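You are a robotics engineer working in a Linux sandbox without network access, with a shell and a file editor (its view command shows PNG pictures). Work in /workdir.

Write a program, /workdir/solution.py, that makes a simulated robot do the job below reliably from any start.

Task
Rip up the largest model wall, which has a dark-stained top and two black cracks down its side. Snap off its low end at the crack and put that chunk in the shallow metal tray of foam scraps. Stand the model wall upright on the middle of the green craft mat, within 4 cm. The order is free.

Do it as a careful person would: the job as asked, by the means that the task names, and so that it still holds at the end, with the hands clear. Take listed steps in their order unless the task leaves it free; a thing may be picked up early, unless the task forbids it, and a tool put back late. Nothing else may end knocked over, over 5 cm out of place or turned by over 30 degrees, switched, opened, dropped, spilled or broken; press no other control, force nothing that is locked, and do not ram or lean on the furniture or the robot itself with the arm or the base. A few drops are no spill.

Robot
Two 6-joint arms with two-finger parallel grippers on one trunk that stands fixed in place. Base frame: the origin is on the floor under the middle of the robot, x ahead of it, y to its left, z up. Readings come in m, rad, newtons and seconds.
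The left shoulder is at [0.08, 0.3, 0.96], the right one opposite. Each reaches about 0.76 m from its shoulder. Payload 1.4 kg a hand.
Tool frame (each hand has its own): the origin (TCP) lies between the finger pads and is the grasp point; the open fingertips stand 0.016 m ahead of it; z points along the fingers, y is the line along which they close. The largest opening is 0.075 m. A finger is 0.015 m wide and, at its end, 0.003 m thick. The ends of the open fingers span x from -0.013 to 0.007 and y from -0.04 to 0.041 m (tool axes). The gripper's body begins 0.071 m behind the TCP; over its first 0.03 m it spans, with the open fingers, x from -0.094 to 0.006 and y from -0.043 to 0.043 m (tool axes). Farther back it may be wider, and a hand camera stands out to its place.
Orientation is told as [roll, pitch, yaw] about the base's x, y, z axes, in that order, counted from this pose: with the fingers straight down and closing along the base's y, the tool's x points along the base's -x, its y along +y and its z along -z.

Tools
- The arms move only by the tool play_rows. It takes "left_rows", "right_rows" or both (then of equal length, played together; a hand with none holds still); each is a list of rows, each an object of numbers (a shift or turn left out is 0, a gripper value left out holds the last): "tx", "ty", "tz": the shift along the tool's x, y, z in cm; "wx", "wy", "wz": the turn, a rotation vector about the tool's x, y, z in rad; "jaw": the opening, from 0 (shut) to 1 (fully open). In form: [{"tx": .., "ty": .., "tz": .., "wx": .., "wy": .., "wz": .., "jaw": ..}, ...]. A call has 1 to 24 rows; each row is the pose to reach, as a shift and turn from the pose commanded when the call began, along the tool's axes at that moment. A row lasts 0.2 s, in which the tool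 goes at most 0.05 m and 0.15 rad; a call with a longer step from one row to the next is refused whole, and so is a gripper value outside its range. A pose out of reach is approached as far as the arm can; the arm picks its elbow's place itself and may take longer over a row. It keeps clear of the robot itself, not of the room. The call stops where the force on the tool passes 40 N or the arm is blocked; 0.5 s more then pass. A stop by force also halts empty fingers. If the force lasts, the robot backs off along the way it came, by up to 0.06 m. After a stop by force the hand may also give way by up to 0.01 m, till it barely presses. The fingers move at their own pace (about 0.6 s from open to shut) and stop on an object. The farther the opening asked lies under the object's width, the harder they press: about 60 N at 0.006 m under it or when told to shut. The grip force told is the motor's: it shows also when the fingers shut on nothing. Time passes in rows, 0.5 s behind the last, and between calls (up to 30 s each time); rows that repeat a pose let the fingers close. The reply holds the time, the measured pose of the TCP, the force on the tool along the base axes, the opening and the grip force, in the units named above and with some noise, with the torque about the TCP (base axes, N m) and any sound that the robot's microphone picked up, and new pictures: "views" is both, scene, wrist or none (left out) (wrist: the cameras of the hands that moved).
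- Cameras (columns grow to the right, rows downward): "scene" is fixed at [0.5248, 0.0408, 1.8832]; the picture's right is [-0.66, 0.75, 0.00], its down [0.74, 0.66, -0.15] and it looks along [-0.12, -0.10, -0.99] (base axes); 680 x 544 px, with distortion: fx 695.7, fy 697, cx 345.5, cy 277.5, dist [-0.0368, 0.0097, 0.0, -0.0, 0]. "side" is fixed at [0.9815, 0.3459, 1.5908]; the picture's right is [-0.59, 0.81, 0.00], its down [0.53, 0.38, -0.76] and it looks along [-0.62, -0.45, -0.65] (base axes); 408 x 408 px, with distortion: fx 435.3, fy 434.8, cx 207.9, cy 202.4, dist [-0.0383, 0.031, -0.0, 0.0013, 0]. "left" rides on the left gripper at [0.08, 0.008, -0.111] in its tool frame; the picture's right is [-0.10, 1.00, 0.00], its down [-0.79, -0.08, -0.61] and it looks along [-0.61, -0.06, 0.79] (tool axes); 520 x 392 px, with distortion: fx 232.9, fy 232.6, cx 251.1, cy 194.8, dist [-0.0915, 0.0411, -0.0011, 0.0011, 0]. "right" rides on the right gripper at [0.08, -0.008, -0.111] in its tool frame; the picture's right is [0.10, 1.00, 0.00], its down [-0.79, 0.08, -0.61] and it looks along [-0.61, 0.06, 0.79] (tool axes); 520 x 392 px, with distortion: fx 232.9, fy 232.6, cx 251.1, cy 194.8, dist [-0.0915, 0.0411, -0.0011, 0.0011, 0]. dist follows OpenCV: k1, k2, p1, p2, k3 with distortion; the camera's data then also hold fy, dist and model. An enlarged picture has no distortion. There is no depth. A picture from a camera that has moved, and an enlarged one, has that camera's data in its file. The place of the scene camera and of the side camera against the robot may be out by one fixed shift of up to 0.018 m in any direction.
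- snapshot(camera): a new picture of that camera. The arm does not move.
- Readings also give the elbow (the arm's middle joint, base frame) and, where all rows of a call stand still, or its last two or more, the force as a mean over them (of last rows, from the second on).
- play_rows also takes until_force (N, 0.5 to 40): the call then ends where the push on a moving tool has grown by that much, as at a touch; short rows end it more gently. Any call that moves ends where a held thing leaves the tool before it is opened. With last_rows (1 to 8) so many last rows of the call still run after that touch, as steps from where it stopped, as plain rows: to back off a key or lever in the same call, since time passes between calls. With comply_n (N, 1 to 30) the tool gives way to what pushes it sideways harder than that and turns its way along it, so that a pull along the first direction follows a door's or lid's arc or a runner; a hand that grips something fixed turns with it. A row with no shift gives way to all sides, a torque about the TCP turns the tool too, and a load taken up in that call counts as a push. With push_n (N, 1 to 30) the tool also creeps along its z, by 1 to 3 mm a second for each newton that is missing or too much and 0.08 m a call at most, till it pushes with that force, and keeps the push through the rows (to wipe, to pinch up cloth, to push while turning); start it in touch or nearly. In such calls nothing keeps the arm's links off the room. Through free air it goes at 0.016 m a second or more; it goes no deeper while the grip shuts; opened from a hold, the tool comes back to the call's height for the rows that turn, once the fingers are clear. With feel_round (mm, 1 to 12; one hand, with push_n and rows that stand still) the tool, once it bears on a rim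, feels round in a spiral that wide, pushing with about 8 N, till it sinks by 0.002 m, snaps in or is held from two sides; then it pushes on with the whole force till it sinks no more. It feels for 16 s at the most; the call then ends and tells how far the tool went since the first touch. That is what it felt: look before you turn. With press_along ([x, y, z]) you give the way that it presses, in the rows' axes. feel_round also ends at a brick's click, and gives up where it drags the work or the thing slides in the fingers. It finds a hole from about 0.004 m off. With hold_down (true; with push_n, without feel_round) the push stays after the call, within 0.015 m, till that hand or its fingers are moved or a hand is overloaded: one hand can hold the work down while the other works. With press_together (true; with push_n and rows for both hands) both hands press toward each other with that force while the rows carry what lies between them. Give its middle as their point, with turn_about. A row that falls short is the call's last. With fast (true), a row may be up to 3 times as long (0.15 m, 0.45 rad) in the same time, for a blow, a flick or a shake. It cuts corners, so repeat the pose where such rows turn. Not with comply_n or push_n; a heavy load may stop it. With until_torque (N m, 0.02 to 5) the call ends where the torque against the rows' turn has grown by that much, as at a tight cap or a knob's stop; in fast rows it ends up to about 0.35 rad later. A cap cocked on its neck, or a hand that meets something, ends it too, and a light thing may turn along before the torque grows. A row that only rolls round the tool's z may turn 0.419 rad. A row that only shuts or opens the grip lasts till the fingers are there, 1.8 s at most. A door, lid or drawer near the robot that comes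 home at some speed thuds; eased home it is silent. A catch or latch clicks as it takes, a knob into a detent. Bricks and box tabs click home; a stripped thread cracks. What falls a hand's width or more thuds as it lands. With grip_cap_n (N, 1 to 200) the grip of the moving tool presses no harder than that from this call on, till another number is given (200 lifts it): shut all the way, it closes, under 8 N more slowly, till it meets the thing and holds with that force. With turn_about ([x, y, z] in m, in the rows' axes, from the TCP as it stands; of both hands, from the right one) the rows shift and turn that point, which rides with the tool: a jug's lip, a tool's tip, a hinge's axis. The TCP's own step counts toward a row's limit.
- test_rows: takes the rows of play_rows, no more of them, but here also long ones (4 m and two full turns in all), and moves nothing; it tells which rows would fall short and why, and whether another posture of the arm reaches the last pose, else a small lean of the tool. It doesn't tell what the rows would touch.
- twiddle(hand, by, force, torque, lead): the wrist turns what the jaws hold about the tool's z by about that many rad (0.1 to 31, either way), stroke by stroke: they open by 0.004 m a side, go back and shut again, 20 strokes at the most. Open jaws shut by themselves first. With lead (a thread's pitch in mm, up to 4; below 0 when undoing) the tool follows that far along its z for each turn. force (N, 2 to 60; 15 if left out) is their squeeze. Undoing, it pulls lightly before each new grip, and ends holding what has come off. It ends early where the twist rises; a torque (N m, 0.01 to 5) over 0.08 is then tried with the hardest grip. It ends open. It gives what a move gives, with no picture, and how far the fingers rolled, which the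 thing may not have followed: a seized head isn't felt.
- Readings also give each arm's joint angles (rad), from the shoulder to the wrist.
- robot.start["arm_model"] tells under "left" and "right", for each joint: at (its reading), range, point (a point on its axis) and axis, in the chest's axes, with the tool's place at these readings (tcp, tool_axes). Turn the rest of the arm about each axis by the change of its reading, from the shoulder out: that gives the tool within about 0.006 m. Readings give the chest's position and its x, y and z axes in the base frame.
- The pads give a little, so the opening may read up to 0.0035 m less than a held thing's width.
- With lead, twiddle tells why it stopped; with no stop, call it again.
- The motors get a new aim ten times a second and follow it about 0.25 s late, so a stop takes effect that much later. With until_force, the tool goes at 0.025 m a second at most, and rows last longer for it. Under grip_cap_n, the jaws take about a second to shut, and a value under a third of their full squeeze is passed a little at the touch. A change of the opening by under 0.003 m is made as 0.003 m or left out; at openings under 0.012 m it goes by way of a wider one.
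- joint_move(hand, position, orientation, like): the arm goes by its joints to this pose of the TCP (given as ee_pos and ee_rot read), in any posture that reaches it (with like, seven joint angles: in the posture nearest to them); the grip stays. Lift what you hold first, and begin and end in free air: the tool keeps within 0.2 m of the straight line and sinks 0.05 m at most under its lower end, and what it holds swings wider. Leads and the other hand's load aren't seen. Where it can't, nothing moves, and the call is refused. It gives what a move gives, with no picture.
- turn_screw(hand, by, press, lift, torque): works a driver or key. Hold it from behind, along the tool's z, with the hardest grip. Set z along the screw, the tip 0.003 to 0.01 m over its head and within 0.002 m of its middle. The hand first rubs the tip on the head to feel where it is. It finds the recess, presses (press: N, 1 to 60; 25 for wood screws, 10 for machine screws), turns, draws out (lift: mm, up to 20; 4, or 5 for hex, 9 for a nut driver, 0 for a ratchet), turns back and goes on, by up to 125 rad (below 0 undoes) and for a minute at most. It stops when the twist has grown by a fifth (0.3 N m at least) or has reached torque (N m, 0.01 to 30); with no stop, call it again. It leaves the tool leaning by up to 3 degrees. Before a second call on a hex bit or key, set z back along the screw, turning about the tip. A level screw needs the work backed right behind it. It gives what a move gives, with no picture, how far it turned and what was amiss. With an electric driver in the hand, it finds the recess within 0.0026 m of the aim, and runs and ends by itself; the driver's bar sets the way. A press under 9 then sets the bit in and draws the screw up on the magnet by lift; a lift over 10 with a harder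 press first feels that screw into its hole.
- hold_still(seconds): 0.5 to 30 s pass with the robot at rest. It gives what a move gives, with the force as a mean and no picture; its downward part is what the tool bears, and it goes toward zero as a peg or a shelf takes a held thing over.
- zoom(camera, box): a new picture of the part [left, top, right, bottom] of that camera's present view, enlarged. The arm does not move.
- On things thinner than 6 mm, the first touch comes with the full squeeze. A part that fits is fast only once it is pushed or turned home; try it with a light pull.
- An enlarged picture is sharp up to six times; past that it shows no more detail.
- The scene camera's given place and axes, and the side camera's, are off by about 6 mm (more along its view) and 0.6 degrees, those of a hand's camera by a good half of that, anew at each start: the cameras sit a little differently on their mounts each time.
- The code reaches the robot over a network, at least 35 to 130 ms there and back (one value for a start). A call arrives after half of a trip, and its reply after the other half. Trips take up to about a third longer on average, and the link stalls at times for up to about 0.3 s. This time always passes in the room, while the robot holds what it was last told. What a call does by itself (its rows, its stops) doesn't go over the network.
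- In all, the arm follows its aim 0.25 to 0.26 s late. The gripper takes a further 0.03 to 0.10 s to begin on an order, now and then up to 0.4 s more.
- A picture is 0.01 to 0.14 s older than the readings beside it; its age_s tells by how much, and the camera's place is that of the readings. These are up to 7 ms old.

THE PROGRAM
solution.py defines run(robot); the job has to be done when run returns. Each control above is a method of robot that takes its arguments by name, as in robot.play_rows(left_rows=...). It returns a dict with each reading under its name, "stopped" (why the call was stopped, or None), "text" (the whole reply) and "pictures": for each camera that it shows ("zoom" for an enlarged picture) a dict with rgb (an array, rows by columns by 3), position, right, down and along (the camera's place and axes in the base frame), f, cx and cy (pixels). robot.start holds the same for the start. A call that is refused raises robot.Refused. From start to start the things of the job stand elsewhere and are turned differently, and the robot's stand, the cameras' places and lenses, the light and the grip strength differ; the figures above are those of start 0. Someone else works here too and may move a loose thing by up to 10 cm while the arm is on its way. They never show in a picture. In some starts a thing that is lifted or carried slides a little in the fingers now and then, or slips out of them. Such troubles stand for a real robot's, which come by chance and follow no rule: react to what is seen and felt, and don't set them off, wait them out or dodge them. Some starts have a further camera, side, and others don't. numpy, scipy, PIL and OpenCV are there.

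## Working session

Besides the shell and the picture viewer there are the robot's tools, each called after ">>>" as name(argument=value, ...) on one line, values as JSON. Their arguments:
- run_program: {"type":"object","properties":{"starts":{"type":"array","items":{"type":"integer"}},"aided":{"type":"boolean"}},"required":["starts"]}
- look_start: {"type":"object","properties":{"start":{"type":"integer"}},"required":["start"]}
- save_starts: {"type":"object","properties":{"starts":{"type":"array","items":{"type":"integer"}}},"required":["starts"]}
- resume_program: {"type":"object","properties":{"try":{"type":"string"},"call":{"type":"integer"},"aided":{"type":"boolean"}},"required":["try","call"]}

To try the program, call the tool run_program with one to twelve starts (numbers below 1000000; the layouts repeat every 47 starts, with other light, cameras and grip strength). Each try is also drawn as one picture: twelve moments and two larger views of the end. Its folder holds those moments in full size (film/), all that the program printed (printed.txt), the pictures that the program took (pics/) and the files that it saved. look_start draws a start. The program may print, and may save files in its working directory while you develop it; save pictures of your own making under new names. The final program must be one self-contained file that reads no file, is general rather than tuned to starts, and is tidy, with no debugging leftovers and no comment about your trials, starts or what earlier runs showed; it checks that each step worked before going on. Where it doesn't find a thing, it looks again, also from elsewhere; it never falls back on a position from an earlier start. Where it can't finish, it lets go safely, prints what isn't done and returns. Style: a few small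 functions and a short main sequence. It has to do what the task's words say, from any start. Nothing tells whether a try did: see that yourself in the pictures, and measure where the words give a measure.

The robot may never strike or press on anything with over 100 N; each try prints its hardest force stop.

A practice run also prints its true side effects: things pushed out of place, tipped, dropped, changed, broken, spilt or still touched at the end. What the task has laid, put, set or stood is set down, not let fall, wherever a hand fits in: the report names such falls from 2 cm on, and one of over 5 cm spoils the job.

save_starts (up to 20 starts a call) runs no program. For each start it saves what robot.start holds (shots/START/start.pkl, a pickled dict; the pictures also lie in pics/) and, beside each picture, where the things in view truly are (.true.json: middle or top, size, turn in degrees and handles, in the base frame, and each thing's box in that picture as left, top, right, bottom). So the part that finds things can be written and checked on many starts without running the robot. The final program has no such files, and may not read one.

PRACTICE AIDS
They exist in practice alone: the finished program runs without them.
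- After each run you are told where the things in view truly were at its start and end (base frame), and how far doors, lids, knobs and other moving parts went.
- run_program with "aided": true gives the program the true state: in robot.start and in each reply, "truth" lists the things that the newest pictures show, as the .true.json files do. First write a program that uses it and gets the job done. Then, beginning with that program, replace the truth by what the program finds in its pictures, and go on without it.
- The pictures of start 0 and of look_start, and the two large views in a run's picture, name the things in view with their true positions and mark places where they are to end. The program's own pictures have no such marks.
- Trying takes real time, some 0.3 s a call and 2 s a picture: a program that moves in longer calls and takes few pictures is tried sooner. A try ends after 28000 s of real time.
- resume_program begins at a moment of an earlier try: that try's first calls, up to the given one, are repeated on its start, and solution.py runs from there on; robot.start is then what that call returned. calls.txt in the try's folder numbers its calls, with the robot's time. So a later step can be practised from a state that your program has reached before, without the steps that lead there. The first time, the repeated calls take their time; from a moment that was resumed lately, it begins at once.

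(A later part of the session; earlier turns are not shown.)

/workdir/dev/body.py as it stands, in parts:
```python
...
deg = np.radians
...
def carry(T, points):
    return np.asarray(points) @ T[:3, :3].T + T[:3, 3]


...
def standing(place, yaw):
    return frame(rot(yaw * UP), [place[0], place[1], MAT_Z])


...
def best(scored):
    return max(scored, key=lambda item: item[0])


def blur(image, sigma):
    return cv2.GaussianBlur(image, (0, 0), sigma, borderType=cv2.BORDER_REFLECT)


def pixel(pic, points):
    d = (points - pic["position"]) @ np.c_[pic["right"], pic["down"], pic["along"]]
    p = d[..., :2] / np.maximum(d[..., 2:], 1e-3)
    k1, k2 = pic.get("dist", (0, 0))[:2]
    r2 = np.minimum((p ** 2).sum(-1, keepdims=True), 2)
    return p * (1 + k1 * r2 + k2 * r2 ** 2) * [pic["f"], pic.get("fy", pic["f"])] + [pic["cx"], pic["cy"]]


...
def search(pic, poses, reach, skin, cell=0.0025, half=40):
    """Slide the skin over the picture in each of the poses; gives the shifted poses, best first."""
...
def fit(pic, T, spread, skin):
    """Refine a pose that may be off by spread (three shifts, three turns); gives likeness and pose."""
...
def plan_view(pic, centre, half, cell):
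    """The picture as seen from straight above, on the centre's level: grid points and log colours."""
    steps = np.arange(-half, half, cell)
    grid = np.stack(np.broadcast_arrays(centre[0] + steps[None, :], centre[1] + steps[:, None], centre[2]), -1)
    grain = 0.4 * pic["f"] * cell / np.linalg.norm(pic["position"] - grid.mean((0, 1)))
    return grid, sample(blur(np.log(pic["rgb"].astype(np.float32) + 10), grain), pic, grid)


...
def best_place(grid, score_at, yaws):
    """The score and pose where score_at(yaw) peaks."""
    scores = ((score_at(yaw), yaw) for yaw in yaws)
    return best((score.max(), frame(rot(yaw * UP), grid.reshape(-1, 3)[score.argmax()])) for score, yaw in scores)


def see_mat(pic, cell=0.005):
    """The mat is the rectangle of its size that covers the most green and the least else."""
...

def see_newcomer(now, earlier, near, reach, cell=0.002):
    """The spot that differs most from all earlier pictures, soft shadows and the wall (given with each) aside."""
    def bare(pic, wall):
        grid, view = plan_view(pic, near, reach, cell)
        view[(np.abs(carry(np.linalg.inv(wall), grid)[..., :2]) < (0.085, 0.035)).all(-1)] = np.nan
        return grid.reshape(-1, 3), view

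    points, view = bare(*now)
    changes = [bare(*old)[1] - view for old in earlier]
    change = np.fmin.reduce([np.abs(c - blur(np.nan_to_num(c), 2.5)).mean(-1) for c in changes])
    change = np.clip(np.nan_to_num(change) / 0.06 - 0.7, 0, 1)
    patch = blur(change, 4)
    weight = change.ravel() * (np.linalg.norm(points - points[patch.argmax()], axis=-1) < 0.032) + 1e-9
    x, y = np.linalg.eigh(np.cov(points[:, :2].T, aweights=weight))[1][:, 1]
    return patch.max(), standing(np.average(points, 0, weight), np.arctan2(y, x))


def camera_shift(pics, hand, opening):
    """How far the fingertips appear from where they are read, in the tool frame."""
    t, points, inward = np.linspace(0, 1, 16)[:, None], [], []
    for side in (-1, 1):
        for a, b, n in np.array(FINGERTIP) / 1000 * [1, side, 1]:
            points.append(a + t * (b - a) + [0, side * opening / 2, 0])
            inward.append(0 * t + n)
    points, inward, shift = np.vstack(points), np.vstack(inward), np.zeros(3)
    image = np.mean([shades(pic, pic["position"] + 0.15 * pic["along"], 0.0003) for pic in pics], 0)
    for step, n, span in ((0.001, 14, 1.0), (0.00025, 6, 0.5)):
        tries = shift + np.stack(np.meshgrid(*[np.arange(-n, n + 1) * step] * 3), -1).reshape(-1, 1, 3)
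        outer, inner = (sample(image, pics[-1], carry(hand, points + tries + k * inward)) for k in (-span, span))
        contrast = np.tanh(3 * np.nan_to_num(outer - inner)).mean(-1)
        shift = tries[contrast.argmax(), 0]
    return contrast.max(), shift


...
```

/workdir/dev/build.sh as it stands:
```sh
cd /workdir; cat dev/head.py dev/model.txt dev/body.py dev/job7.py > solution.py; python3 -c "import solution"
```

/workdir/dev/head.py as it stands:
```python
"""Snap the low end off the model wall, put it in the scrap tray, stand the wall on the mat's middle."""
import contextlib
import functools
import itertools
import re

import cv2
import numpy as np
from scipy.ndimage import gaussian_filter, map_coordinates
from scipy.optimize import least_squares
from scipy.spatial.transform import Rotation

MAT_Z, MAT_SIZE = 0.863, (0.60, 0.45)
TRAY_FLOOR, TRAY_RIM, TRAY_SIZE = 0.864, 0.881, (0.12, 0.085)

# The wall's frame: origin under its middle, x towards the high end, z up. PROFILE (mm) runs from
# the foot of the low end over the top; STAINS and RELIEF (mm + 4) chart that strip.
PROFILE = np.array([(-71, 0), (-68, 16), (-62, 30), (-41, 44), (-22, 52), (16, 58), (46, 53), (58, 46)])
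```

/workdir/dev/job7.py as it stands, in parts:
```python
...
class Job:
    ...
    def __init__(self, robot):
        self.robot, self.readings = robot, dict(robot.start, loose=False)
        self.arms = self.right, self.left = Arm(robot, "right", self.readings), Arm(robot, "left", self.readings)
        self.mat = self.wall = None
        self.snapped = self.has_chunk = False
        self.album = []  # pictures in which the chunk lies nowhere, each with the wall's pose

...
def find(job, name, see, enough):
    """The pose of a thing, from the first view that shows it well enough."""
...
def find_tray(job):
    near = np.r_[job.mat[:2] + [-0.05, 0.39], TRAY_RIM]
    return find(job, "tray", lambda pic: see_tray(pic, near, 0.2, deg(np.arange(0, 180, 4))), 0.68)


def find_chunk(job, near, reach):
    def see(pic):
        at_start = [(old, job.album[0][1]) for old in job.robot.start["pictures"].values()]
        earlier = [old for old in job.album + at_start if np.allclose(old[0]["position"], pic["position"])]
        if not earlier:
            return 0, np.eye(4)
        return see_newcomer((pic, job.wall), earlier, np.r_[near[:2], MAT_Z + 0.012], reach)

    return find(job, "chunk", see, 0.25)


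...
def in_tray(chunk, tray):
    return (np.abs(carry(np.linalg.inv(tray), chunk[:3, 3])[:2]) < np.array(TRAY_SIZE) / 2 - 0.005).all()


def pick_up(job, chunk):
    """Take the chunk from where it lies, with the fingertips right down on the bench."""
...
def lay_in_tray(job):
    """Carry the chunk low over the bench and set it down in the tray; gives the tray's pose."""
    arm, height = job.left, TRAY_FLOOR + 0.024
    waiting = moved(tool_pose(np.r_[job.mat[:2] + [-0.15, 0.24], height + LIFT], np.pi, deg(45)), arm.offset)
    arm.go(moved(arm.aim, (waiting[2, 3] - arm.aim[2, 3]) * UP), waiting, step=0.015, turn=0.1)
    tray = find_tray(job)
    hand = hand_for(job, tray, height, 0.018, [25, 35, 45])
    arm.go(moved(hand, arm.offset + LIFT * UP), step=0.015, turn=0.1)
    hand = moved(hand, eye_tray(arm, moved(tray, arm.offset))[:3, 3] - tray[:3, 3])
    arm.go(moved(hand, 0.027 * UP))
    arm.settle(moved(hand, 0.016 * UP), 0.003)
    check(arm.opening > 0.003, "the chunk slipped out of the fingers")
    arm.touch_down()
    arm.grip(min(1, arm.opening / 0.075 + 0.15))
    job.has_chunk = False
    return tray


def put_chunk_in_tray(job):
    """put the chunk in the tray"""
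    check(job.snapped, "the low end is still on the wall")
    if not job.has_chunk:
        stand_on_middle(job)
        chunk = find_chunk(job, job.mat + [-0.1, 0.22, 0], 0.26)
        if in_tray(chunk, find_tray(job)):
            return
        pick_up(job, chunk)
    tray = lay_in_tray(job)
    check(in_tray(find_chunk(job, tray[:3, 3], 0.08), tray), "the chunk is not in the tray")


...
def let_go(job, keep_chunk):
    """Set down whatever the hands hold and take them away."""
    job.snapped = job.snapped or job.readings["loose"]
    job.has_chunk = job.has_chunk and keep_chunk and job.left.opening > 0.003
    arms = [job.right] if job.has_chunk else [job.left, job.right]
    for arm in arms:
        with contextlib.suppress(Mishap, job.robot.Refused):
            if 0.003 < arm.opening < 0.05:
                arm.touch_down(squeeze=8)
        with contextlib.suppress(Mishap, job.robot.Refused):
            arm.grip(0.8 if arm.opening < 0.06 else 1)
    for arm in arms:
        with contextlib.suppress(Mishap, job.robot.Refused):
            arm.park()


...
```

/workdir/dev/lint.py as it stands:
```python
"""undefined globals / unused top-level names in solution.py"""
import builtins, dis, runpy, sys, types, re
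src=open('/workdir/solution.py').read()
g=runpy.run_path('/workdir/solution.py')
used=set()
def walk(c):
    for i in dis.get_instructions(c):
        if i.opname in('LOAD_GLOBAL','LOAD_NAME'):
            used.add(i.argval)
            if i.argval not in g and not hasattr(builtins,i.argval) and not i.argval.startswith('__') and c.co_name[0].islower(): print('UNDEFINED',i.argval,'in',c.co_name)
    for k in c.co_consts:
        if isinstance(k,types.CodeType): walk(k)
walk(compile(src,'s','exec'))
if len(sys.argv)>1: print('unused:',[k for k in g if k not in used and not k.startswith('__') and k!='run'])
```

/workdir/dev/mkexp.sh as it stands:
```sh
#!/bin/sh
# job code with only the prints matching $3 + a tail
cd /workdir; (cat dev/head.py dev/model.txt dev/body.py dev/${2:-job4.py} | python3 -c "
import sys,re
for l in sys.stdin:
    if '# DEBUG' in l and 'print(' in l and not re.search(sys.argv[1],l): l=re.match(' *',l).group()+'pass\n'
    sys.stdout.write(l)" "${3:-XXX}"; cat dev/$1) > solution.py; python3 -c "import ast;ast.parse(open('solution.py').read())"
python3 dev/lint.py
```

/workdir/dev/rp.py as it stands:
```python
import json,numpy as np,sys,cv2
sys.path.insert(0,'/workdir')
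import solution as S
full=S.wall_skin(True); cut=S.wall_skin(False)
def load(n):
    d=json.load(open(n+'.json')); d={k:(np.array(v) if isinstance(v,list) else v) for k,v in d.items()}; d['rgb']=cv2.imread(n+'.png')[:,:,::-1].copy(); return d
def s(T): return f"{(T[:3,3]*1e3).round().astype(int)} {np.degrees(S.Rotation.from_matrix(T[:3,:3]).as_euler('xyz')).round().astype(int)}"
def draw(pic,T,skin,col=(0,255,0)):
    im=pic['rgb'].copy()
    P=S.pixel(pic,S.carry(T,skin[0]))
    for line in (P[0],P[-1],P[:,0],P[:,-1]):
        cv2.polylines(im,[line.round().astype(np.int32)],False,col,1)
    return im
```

View /workdir/runs/063_start2/film.png

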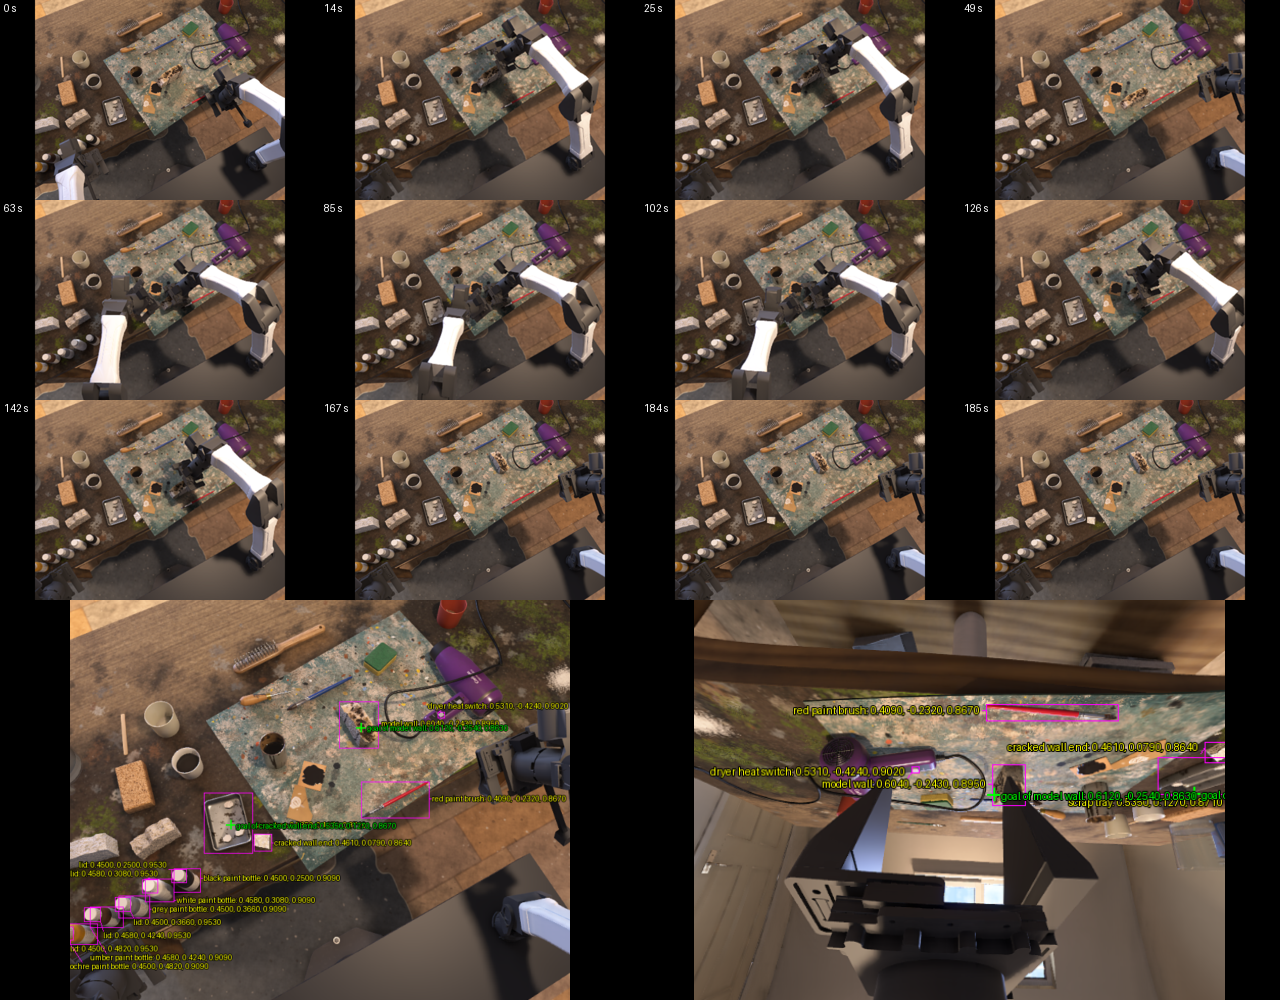

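```bash
cd /workdir && python3 -c "
import cv2,numpy as np
ims=[cv2.imread(f'runs/063_start2/pics/{n}_scene.png')[230:400,150:350] for n in ('006','151','168')]
cv2.imwrite('dev/tmp.png',cv2.resize(np.hstack(ims),None,fx=2.6,fy=2.6,interpolation=cv2.INTER_CUBIC))"; ls runs/063_start2/film; sed -n 1,3p runs/063_start2/calls.txt
```

```text
00_0s.png
01_14s.png
02_25s.png
03_49s.png
04_63s.png
05_85s.png
06_102s.png
07_126s.png
08_142s.png
09_167s.png
10_184s.png
11_185s.png
1 2.0 s play_rows
2 3.3 s play_rows
3 5.1 s play_rows
```

View /workdir/dev/tmp.png

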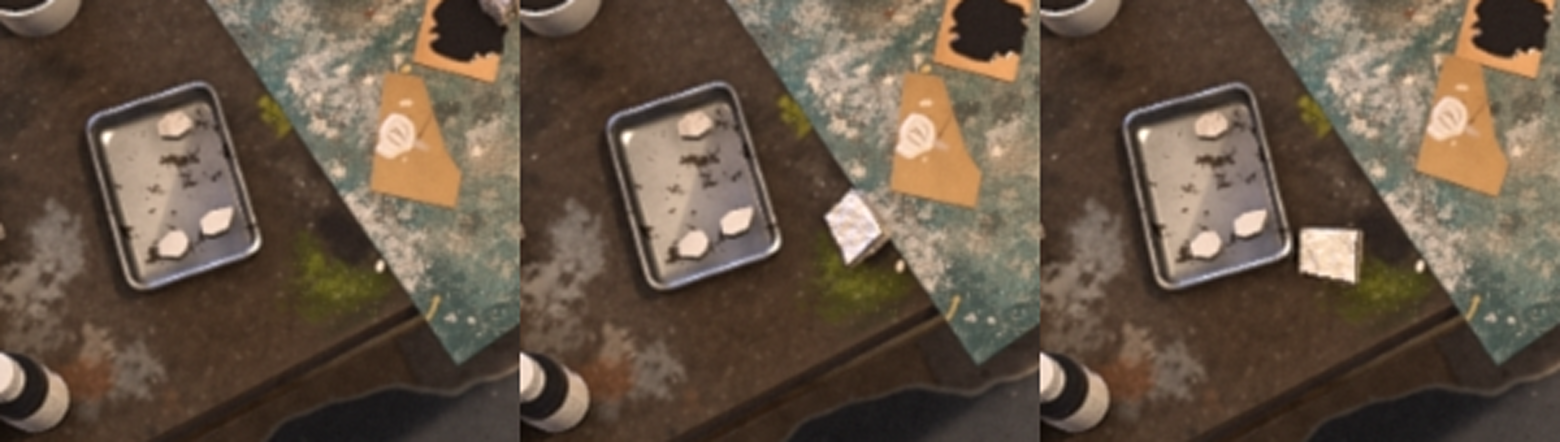

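```bash
cd /workdir && cat runs/063_start4/printed.txt; echo; cat runs/063_start5/printed.txt; ls runs/063_start4/pics | grep png | tr '\n' ' '; cat > dev/t_moved.py <<'E'
import sys; sys.path.insert(0,'dev')
from rp import *
def fw(pic,mat,skin):
    poses=[S.standing(mat+[-0.05,0.08,0],y) for y in S.deg(np.arange(0,360,6))]
    return S.best(S.fit(pic,T,S.ON_MAT,skin) for T in S.search(pic,poses,0.3,skin)[:5])
import glob
for run in sys.argv[1:]:
    fs=sorted(glob.glob(f'runs/{run}/pics/*_scene.png'))
    mat=S.see_mat(load(fs[1][:-4]))[1][:3,3]
    print(run,mat)
    for f in fs[1:]:
        sc,T=fw(load(f[:-4]),mat,cut); print(f[-13:],'%.2f'%sc,s(T))
E
python3 dev/t_moved.py 063_start2 063_start4; python3 - <<'E'
import json,glob
d=json.load(open(glob.glob('/workdir/shots/2/pics/*scene.true.json')[0]))
for t in (d if isinstance(d,list) else d['things']): print(t)
E
```

```text
plan right [ 0 30  0  0]
   !! 85.5 ['left', 'right'] ['heard: pop']
  lifted 13 rise 23
  drawn 35 0.0359
Trouble: practice drop
plan right [ 0 30  0  0]
Trouble: the wall is not where it was
plan right [ 0 30  0  0]
chunk 0.83 [427  96 863] [  0   0 177]
hand [421  96 879] [180  15 180]
  picked 0.0086
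hand [485 213 888] [180  25 160]
chunk 0.56 [495 206 863] [ 0  0 82]

plan left [180  30   0   0]
   !! 95.5 ['left', 'right'] ['heard: pop']
  lifted 5 rise 1
  drawn 34 0.0359
Trouble: practice drop
plan right [ 0 45  0  0]
plan right [ 0 30  0  0]
chunk 0.66 [470  65 863] [   0    0 -171]
hand [464  64 879] [-180   15 -170]
  picked 0.0084
hand [485 218 888] [180  25 180]
chunk 0.69 [501 205 863] [  0   0 144]
000_left.png 000_right.png 000_scene.png 000_side.png 006_scene.png 007_right.png 008_left.png 009_scene.png 011_right.png 014_right.png 035_scene.png 037_right.png 040_right.png 046_left.png 049_left.png 053_left.png 056_left.png 102_scene.png 105_right.png 107_right.png 113_scene.png 116_right.png 118_right.png 139_scene.png 140_scene.png 141_scene.png 153_scene.png 155_left.png 165_scene.png 166_scene.png 063_start2 [ 0.62  -0.24   0.863]
006_scene.png 0.97 [ 575 -172  863] [  0   0 -86]
009_scene.png 0.97 [ 575 -172  863] [  0   0 -86]
016_scene.png 0.97 [ 575 -172  863] [  0   0 -86]
044_scene.png 0.97 [ 468 -135  863] [  0   0 -90]
113_scene.png 0.97 [ 467 -135  863] [  0   0 -87]
119_scene.png 0.97 [ 497 -184  863] [  0   0 -87]
122_scene.png 0.97 [ 497 -184  863] [  0   0 -87]
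150_scene.png 0.95 [ 617 -238  863] [  0   0 179]
151_scene.png 0.95 [ 617 -238  863] [  0   0 179]
152_scene.png 0.95 [ 617 -238  863] [  0   0 179]
167_scene.png 0.95 [ 617 -238  863] [  0   0 179]
168_scene.png 0.95 [ 617 -238  863] [  0   0 179]
169_scene.png 0.95 [ 617 -238  863] [  0   0 179]
170_scene.png 0.95 [ 617 -238  863] [  0   0 179]
063_start4 [ 0.57  -0.195  0.863]
006_scene.png 0.97 [ 548 -111  863] [   0    0 -163]
009_scene.png 0.97 [ 548 -111  863] [   0   -1 -163]
035_scene.png 0.98 [424 -94 863] [  0   0 -87]
102_scene.png 0.98 [424 -94 863] [  0   0 -88]
113_scene.png 0.98 [ 429 -191  863] [  0   0 -89]
139_scene.png 0.97 [ 569 -191  863] [  0  -1 180]
140_scene.png 0.97 [ 569 -191  863] [  0  -1 180]
141_scene.png 0.97 [ 569 -191  863] [  0  -1 180]
153_scene.png 0.97 [ 569 -191  863] [  0  -1 180]
165_scene.png 0.97 [ 569 -191  863] [  0  -1 180]
166_scene.png 0.97 [ 569 -191  863] [  0  -1 180]
{'name': 'cracked wall end', 'centre': [0.556, -0.114, 0.883], 'size': [0.014, 0.037, 0.034], 'yaw': -85.0, 'tilt': 1, 'foot_top_z': [0.865, 0.9], 'box': [330, 212, 349, 240]}
{'name': 'scrap tray', 'centre': [0.533, 0.123, 0.871], 'size': [0.12, 0.085, 0.022], 'yaw': -9.0, 'tilt': 0, 'foot_top_z': [0.86, 0.882], 'box': [183, 262, 251, 344]}
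{'name': 'model wall', 'centre': [0.561, -0.178, 0.896], 'size': [0.122, 0.037, 0.064], 'yaw': -85.0, 'tilt': 1, 'foot_top_z': [0.863, 0.93], 'box': [336, 175, 404, 237]}
{'name': 'middle of the craft mat', 'top': [0.612, -0.254, 0.863], 'size': [0.11, 0.11], 'yaw': 90.0}
{'name': 'red paint brush', 'centre': [0.409, -0.232, 0.867], 'size': [0.18, 0.009, 0.009], 'yaw': 91.0, 'tilt': 9, 'foot_top_z': [0.86, 0.874], 'box': [396, 258, 462, 296]}
{'name': 'black paint bottle', 'centre': [0.45, 0.25, 0.909], 'size': [0.036, 0.036, 0.098], 'yaw': 65.0, 'tilt': 0, 'foot_top_z': [0.86, 0.958], 'box': [141, 365, 177, 397]}
{'name': 'white paint bottle', 'centre': [0.458, 0.308, 0.909], 'size': [0.036, 0.036, 0.098], 'yaw': 77.0, 'tilt': 0, 'foot_top_z': [0.86, 0.958], 'box': [114, 379, 141, 410]}
{'name': 'grey paint bottle', 'centre': [0.45, 0.366, 0.909], 'size': [0.036, 0.036, 0.098], 'yaw': 89.0, 'tilt': 0, 'foot_top_z': [0.86, 0.958]}
{'name': 'lid', 'centre': [0.45, 0.25, 0.953], 'size': [0.024, 0.024, 0.016], 'yaw': 65.0, 'tilt': 0, 'foot_top_z': [0.945, 0.961], 'box': [138, 366, 158, 384]}
{'name': 'lid', 'centre': [0.458, 0.308, 0.953], 'size': [0.024, 0.024, 0.016], 'yaw': 77.0, 'tilt': 0, 'foot_top_z': [0.945, 0.961]}
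{'name': 'lid', 'centre': [0.45, 0.366, 0.953], 'size': [0.024, 0.024, 0.016], 'yaw': 89.0, 'tilt': 0, 'foot_top_z': [0.945, 0.961], 'box': [61, 404, 76, 423]}
{'name': 'umber paint bottle', 'centre': [0.458, 0.424, 0.909], 'size': [0.036, 0.036, 0.098], 'yaw': 101.0, 'tilt': 0, 'foot_top_z': [0.86, 0.958], 'box': [27, 417, 72, 445]}
{'name': 'lid', 'centre': [0.458, 0.424, 0.953], 'size': [0.024, 0.024, 0.016], 'yaw': 101.0, 'tilt': 0, 'foot_top_z': [0.945, 0.961], 'box': [19, 418, 41, 437]}
{'name': 'ochre paint bottle', 'centre': [0.45, 0.482, 0.909], 'size': [0.036, 0.036, 0.098], 'yaw': 113.0, 'tilt': 0, 'foot_top_z': [0.86, 0.958], 'box': [-4, 440, 37, 468]}
{'name': 'lid', 'centre': [0.45, 0.482, 0.953], 'size': [0.024, 0.024, 0.016], 'yaw': 113.0, 'tilt': 0, 'foot_top_z': [0.945, 0.961], 'box': [-4, 444, 4, 462]}
{'name': 'foam offcut', 'centre': [0.499, 0.138, 0.869], 'size': [0.019, 0.017, 0.011], 'yaw': -99.0, 'tilt': 0, 'foot_top_z': [0.864, 0.875], 'box': [210, 318, 224, 330]}
```

```bash
cd /workdir && cat dev/t_chunk.py | head -40; cp dev/body.py dev/body_v5.py; cp dev/job7.py dev/job8.py; python3 - <<'E'
import re
b=open('dev/body.py').read()
old=b[b.index('def see_newcomer'):b.index('def camera_shift')]
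new='''def see_newcomer(now, earlier, near, cell=0.002):
    """The near spot that differs most from all earlier pictures, soft shadows and the wall (given with each) aside."""
    def bare(pic, wall):
        grid, view = plan_view(pic, near, 0.2, cell)
        view[(np.abs(carry(np.linalg.inv(wall), grid)[..., :2]) < (0.085, 0.035)).all(-1)] = np.nan
        return grid, view

    grid, view = bare(*now)
    changes = [bare(*old)[1] - view for old in earlier]
    change = np.fmin.reduce([np.abs(c - blur(np.nan_to_num(c), 2.5)).mean(-1) for c in changes])
    change = np.clip(np.nan_to_num(change) / 0.06 - 0.7, 0, 1)
    score, spot = best_place(grid, lambda _: blur(change, 4) * (1 - np.linalg.norm(grid - near, axis=-1) / 0.25), [0])
    weight = change * (np.linalg.norm(grid - spot[:3, 3], axis=-1) < 0.032) + 1e-9
    dy, dx = np.nan_to_num(np.gradient(blur(view.mean(-1), 0.8)))
    edges = (weight * np.hypot(dx, dy) ** 2 * np.exp(4j * np.arctan2(dy, dx))).sum()
    return score, standing(np.average(grid.reshape(-1, 3), 0, weight.ravel()), np.angle(edges) / 4)


'''
open('dev/body.py','w').write(b.replace(old,new))
E
sed -i 's/job7/job8/' dev/build.sh; sh dev/build.sh
cat > dev/t_chunk2.py <<'E'
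import sys; sys.path.insert(0,'dev')
from rp import *
def fw(pic,mat,skin):
    poses=[S.standing(mat+[-0.05,0.08,0],y) for y in S.deg(np.arange(0,360,6))]
    return S.best(S.fit(pic,T,S.ON_MAT,skin) for T in S.search(pic,poses,0.3,skin)[:5])[1]
ims=[]
for run,olds,news in (('063_start2',['006','044'],[('151',(.47,.03)),('168',(.482,.054))]),('063_start4',['006','035'],[('140',(.42,.07)),('166',(.49,.21))])):
    L=lambda n: load(f'runs/{run}/pics/{n}_scene')
    mat=S.see_mat(L(olds[0]))[1][:3,3]
    earlier=[(L(n),fw(L(n),mat,full)) for n in olds]
    for n,near in news:
        pic=L(n); sc,T=S.see_newcomer((pic,fw(pic,mat,cut)),earlier,np.r_[near,.875])
        print(run,n,'%.2f'%sc,s(T))
        im=cv2.resize(pic['rgb'],None,fx=5,fy=5,interpolation=cv2.INTER_CUBIC)
        P=(S.pixel(pic,S.carry(T,np.array([(1,1,.6),(1,-1,.6),(-1,-1,.6),(-1,1,.6)])*.02))*5+2).astype(np.int32)
        cv2.polylines(im,[P],True,(0,255,0),1); c=P.mean(0).astype(int)
        ims.append(im[c[1]-170:c[1]+170,c[0]-170:c[0]+170,::-1])
cv2.imwrite('dev/tmp.png',np.hstack(ims))
E
python3 dev/t_chunk2.py
```

```text
import sys,glob; sys.path.insert(0,'dev')
from rp import *
from solution import *
def see_chunk(now, earlier, near, reach, cell=0.002):
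    def bare(pic, wall):
        grid, view = plan_view(pic, near, reach, cell)
        view[(np.abs(carry(np.linalg.inv(wall), grid)[..., :2]) < (0.095, 0.045)).all(-1)] = np.nan
        return grid, view
    grid, view = bare(*now)
    change = np.fmin.reduce([np.abs(bare(*old)[1] - view).max(-1) for old in earlier])
    raw=np.nan_to_num(change)
    change = np.clip(raw / 0.1 - 0.7, 0, 1)
    patch = blur(change, 4)
    peak = grid.reshape(-1, 3)[patch.argmax()]
    weight = (change * (np.linalg.norm(grid - peak, axis=-1) < 0.032)).ravel() + 1e-9
    points = grid.reshape(-1, 3)
    centre = np.average(points, 0, weight)
    x, y = np.linalg.eigh(np.cov(points[:, :2].T, aweights=weight))[1][:, 1]
    return patch.max(), standing(centre, np.arctan2(y, x)), raw, patch
ims=[]
for st in (7,0,1,3):
    fs=sorted(glob.glob(f'runs/062_start{st}/pics/*_scene.png'))[1:]
    pics=[load(f[:-4]) for f in fs]
    mat=see_mat(pics[0])[1][:3,3]
    walls=[]
    for pic in pics:
        poses=search(pic,[standing(mat+[-0.05,0.08,0],a) for a in deg(np.arange(0,360,6))],0.3,cut)
        sc,T=best(fit(pic,T,FLAT,cut) for T in poses[:3]); walls.append(T if sc>.7 else walls[-1])
    n=[i for i,f in enumerate(fs) if int(f[-13:-10])>70][0]+1
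    print([f[-13:-10] for f in fs],n)
    for k in (n,len(pics)-1):
        sc,T,raw,patch=see_chunk((pics[k],walls[k]),list(zip(pics[:n],walls[:n])),mat+[-0.1,0.22,0.012],0.26)
        print(st,k,round(float(sc),2),s(T)); ims.append(np.clip(raw*600,0,255).astype(np.uint8))
cv2.imwrite('dev/tmp.png',np.vstack([np.hstack(ims[0::2]),np.hstack(ims[1::2])]))
063_start2 151 0.76 [473  54 863] [0 0 7]
063_start2 168 0.68 [467  84 863] [  0   0 -36]
063_start4 140 0.79 [427  96 863] [0 0 9]
063_start4 166 0.65 [496 204 863] [  0   0 -28]
```

View /workdir/dev/tmp.png

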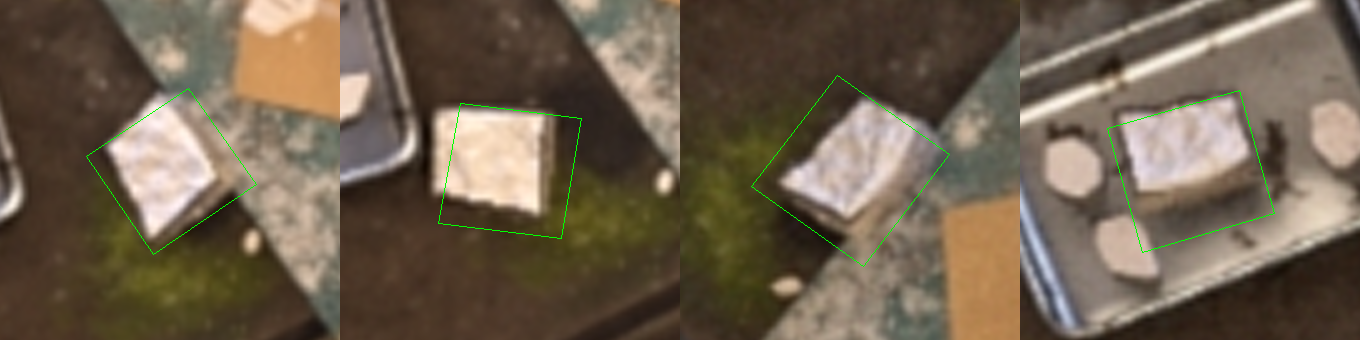

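```bash
cd /workdir && python3 - <<'E'
j=open('dev/job8.py').read()
def sub(a,b):
    global j
    assert j.count(a)==1,(a,j.count(a)); j=j.replace(a,b)
sub("self.mat = self.wall = None","self.mat = self.wall = self.chunk = None")
sub('''def find_chunk(job, near, reach):
''','''def find_chunk(job):
''')
sub('''np.r_[near[:2], MAT_Z + 0.012], reach)

    return find(job, "chunk", see, 0.25)''','''np.r_[job.chunk[:2, 3], MAT_Z + 0.012])

    job.chunk = find(job, "chunk", see, 0.25)
    return job.chunk''')
sub('''    job.has_chunk = False
    return tray''','''    job.has_chunk, job.chunk = False, tray
    return tray''')
sub('''        chunk = find_chunk(job, job.mat + [-0.1, 0.22, 0], 0.26)
        if in_tray(chunk, find_tray(job)):
            return
        pick_up(job, chunk)
''','''        if in_tray(find_chunk(job), find_tray(job)):
            return
        pick_up(job, job.chunk)
''')
sub("find_chunk(job, tray[:3, 3], 0.08), tray)","find_chunk(job), tray)")
sub('''    job.snapped = job.snapped or job.readings["loose"]
''','''    if job.has_chunk or not job.snapped:
        job.chunk = (job.left if job.left.opening < 0.05 else job.right).pose
    job.snapped = job.snapped or job.readings["loose"]
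''')
open('dev/job8.py','w').write(j)
E
sh dev/mkexp.sh none.py job8.py '!!|lifted|drawn|plan|picked|print.tag'
```

```text
(no output)
```

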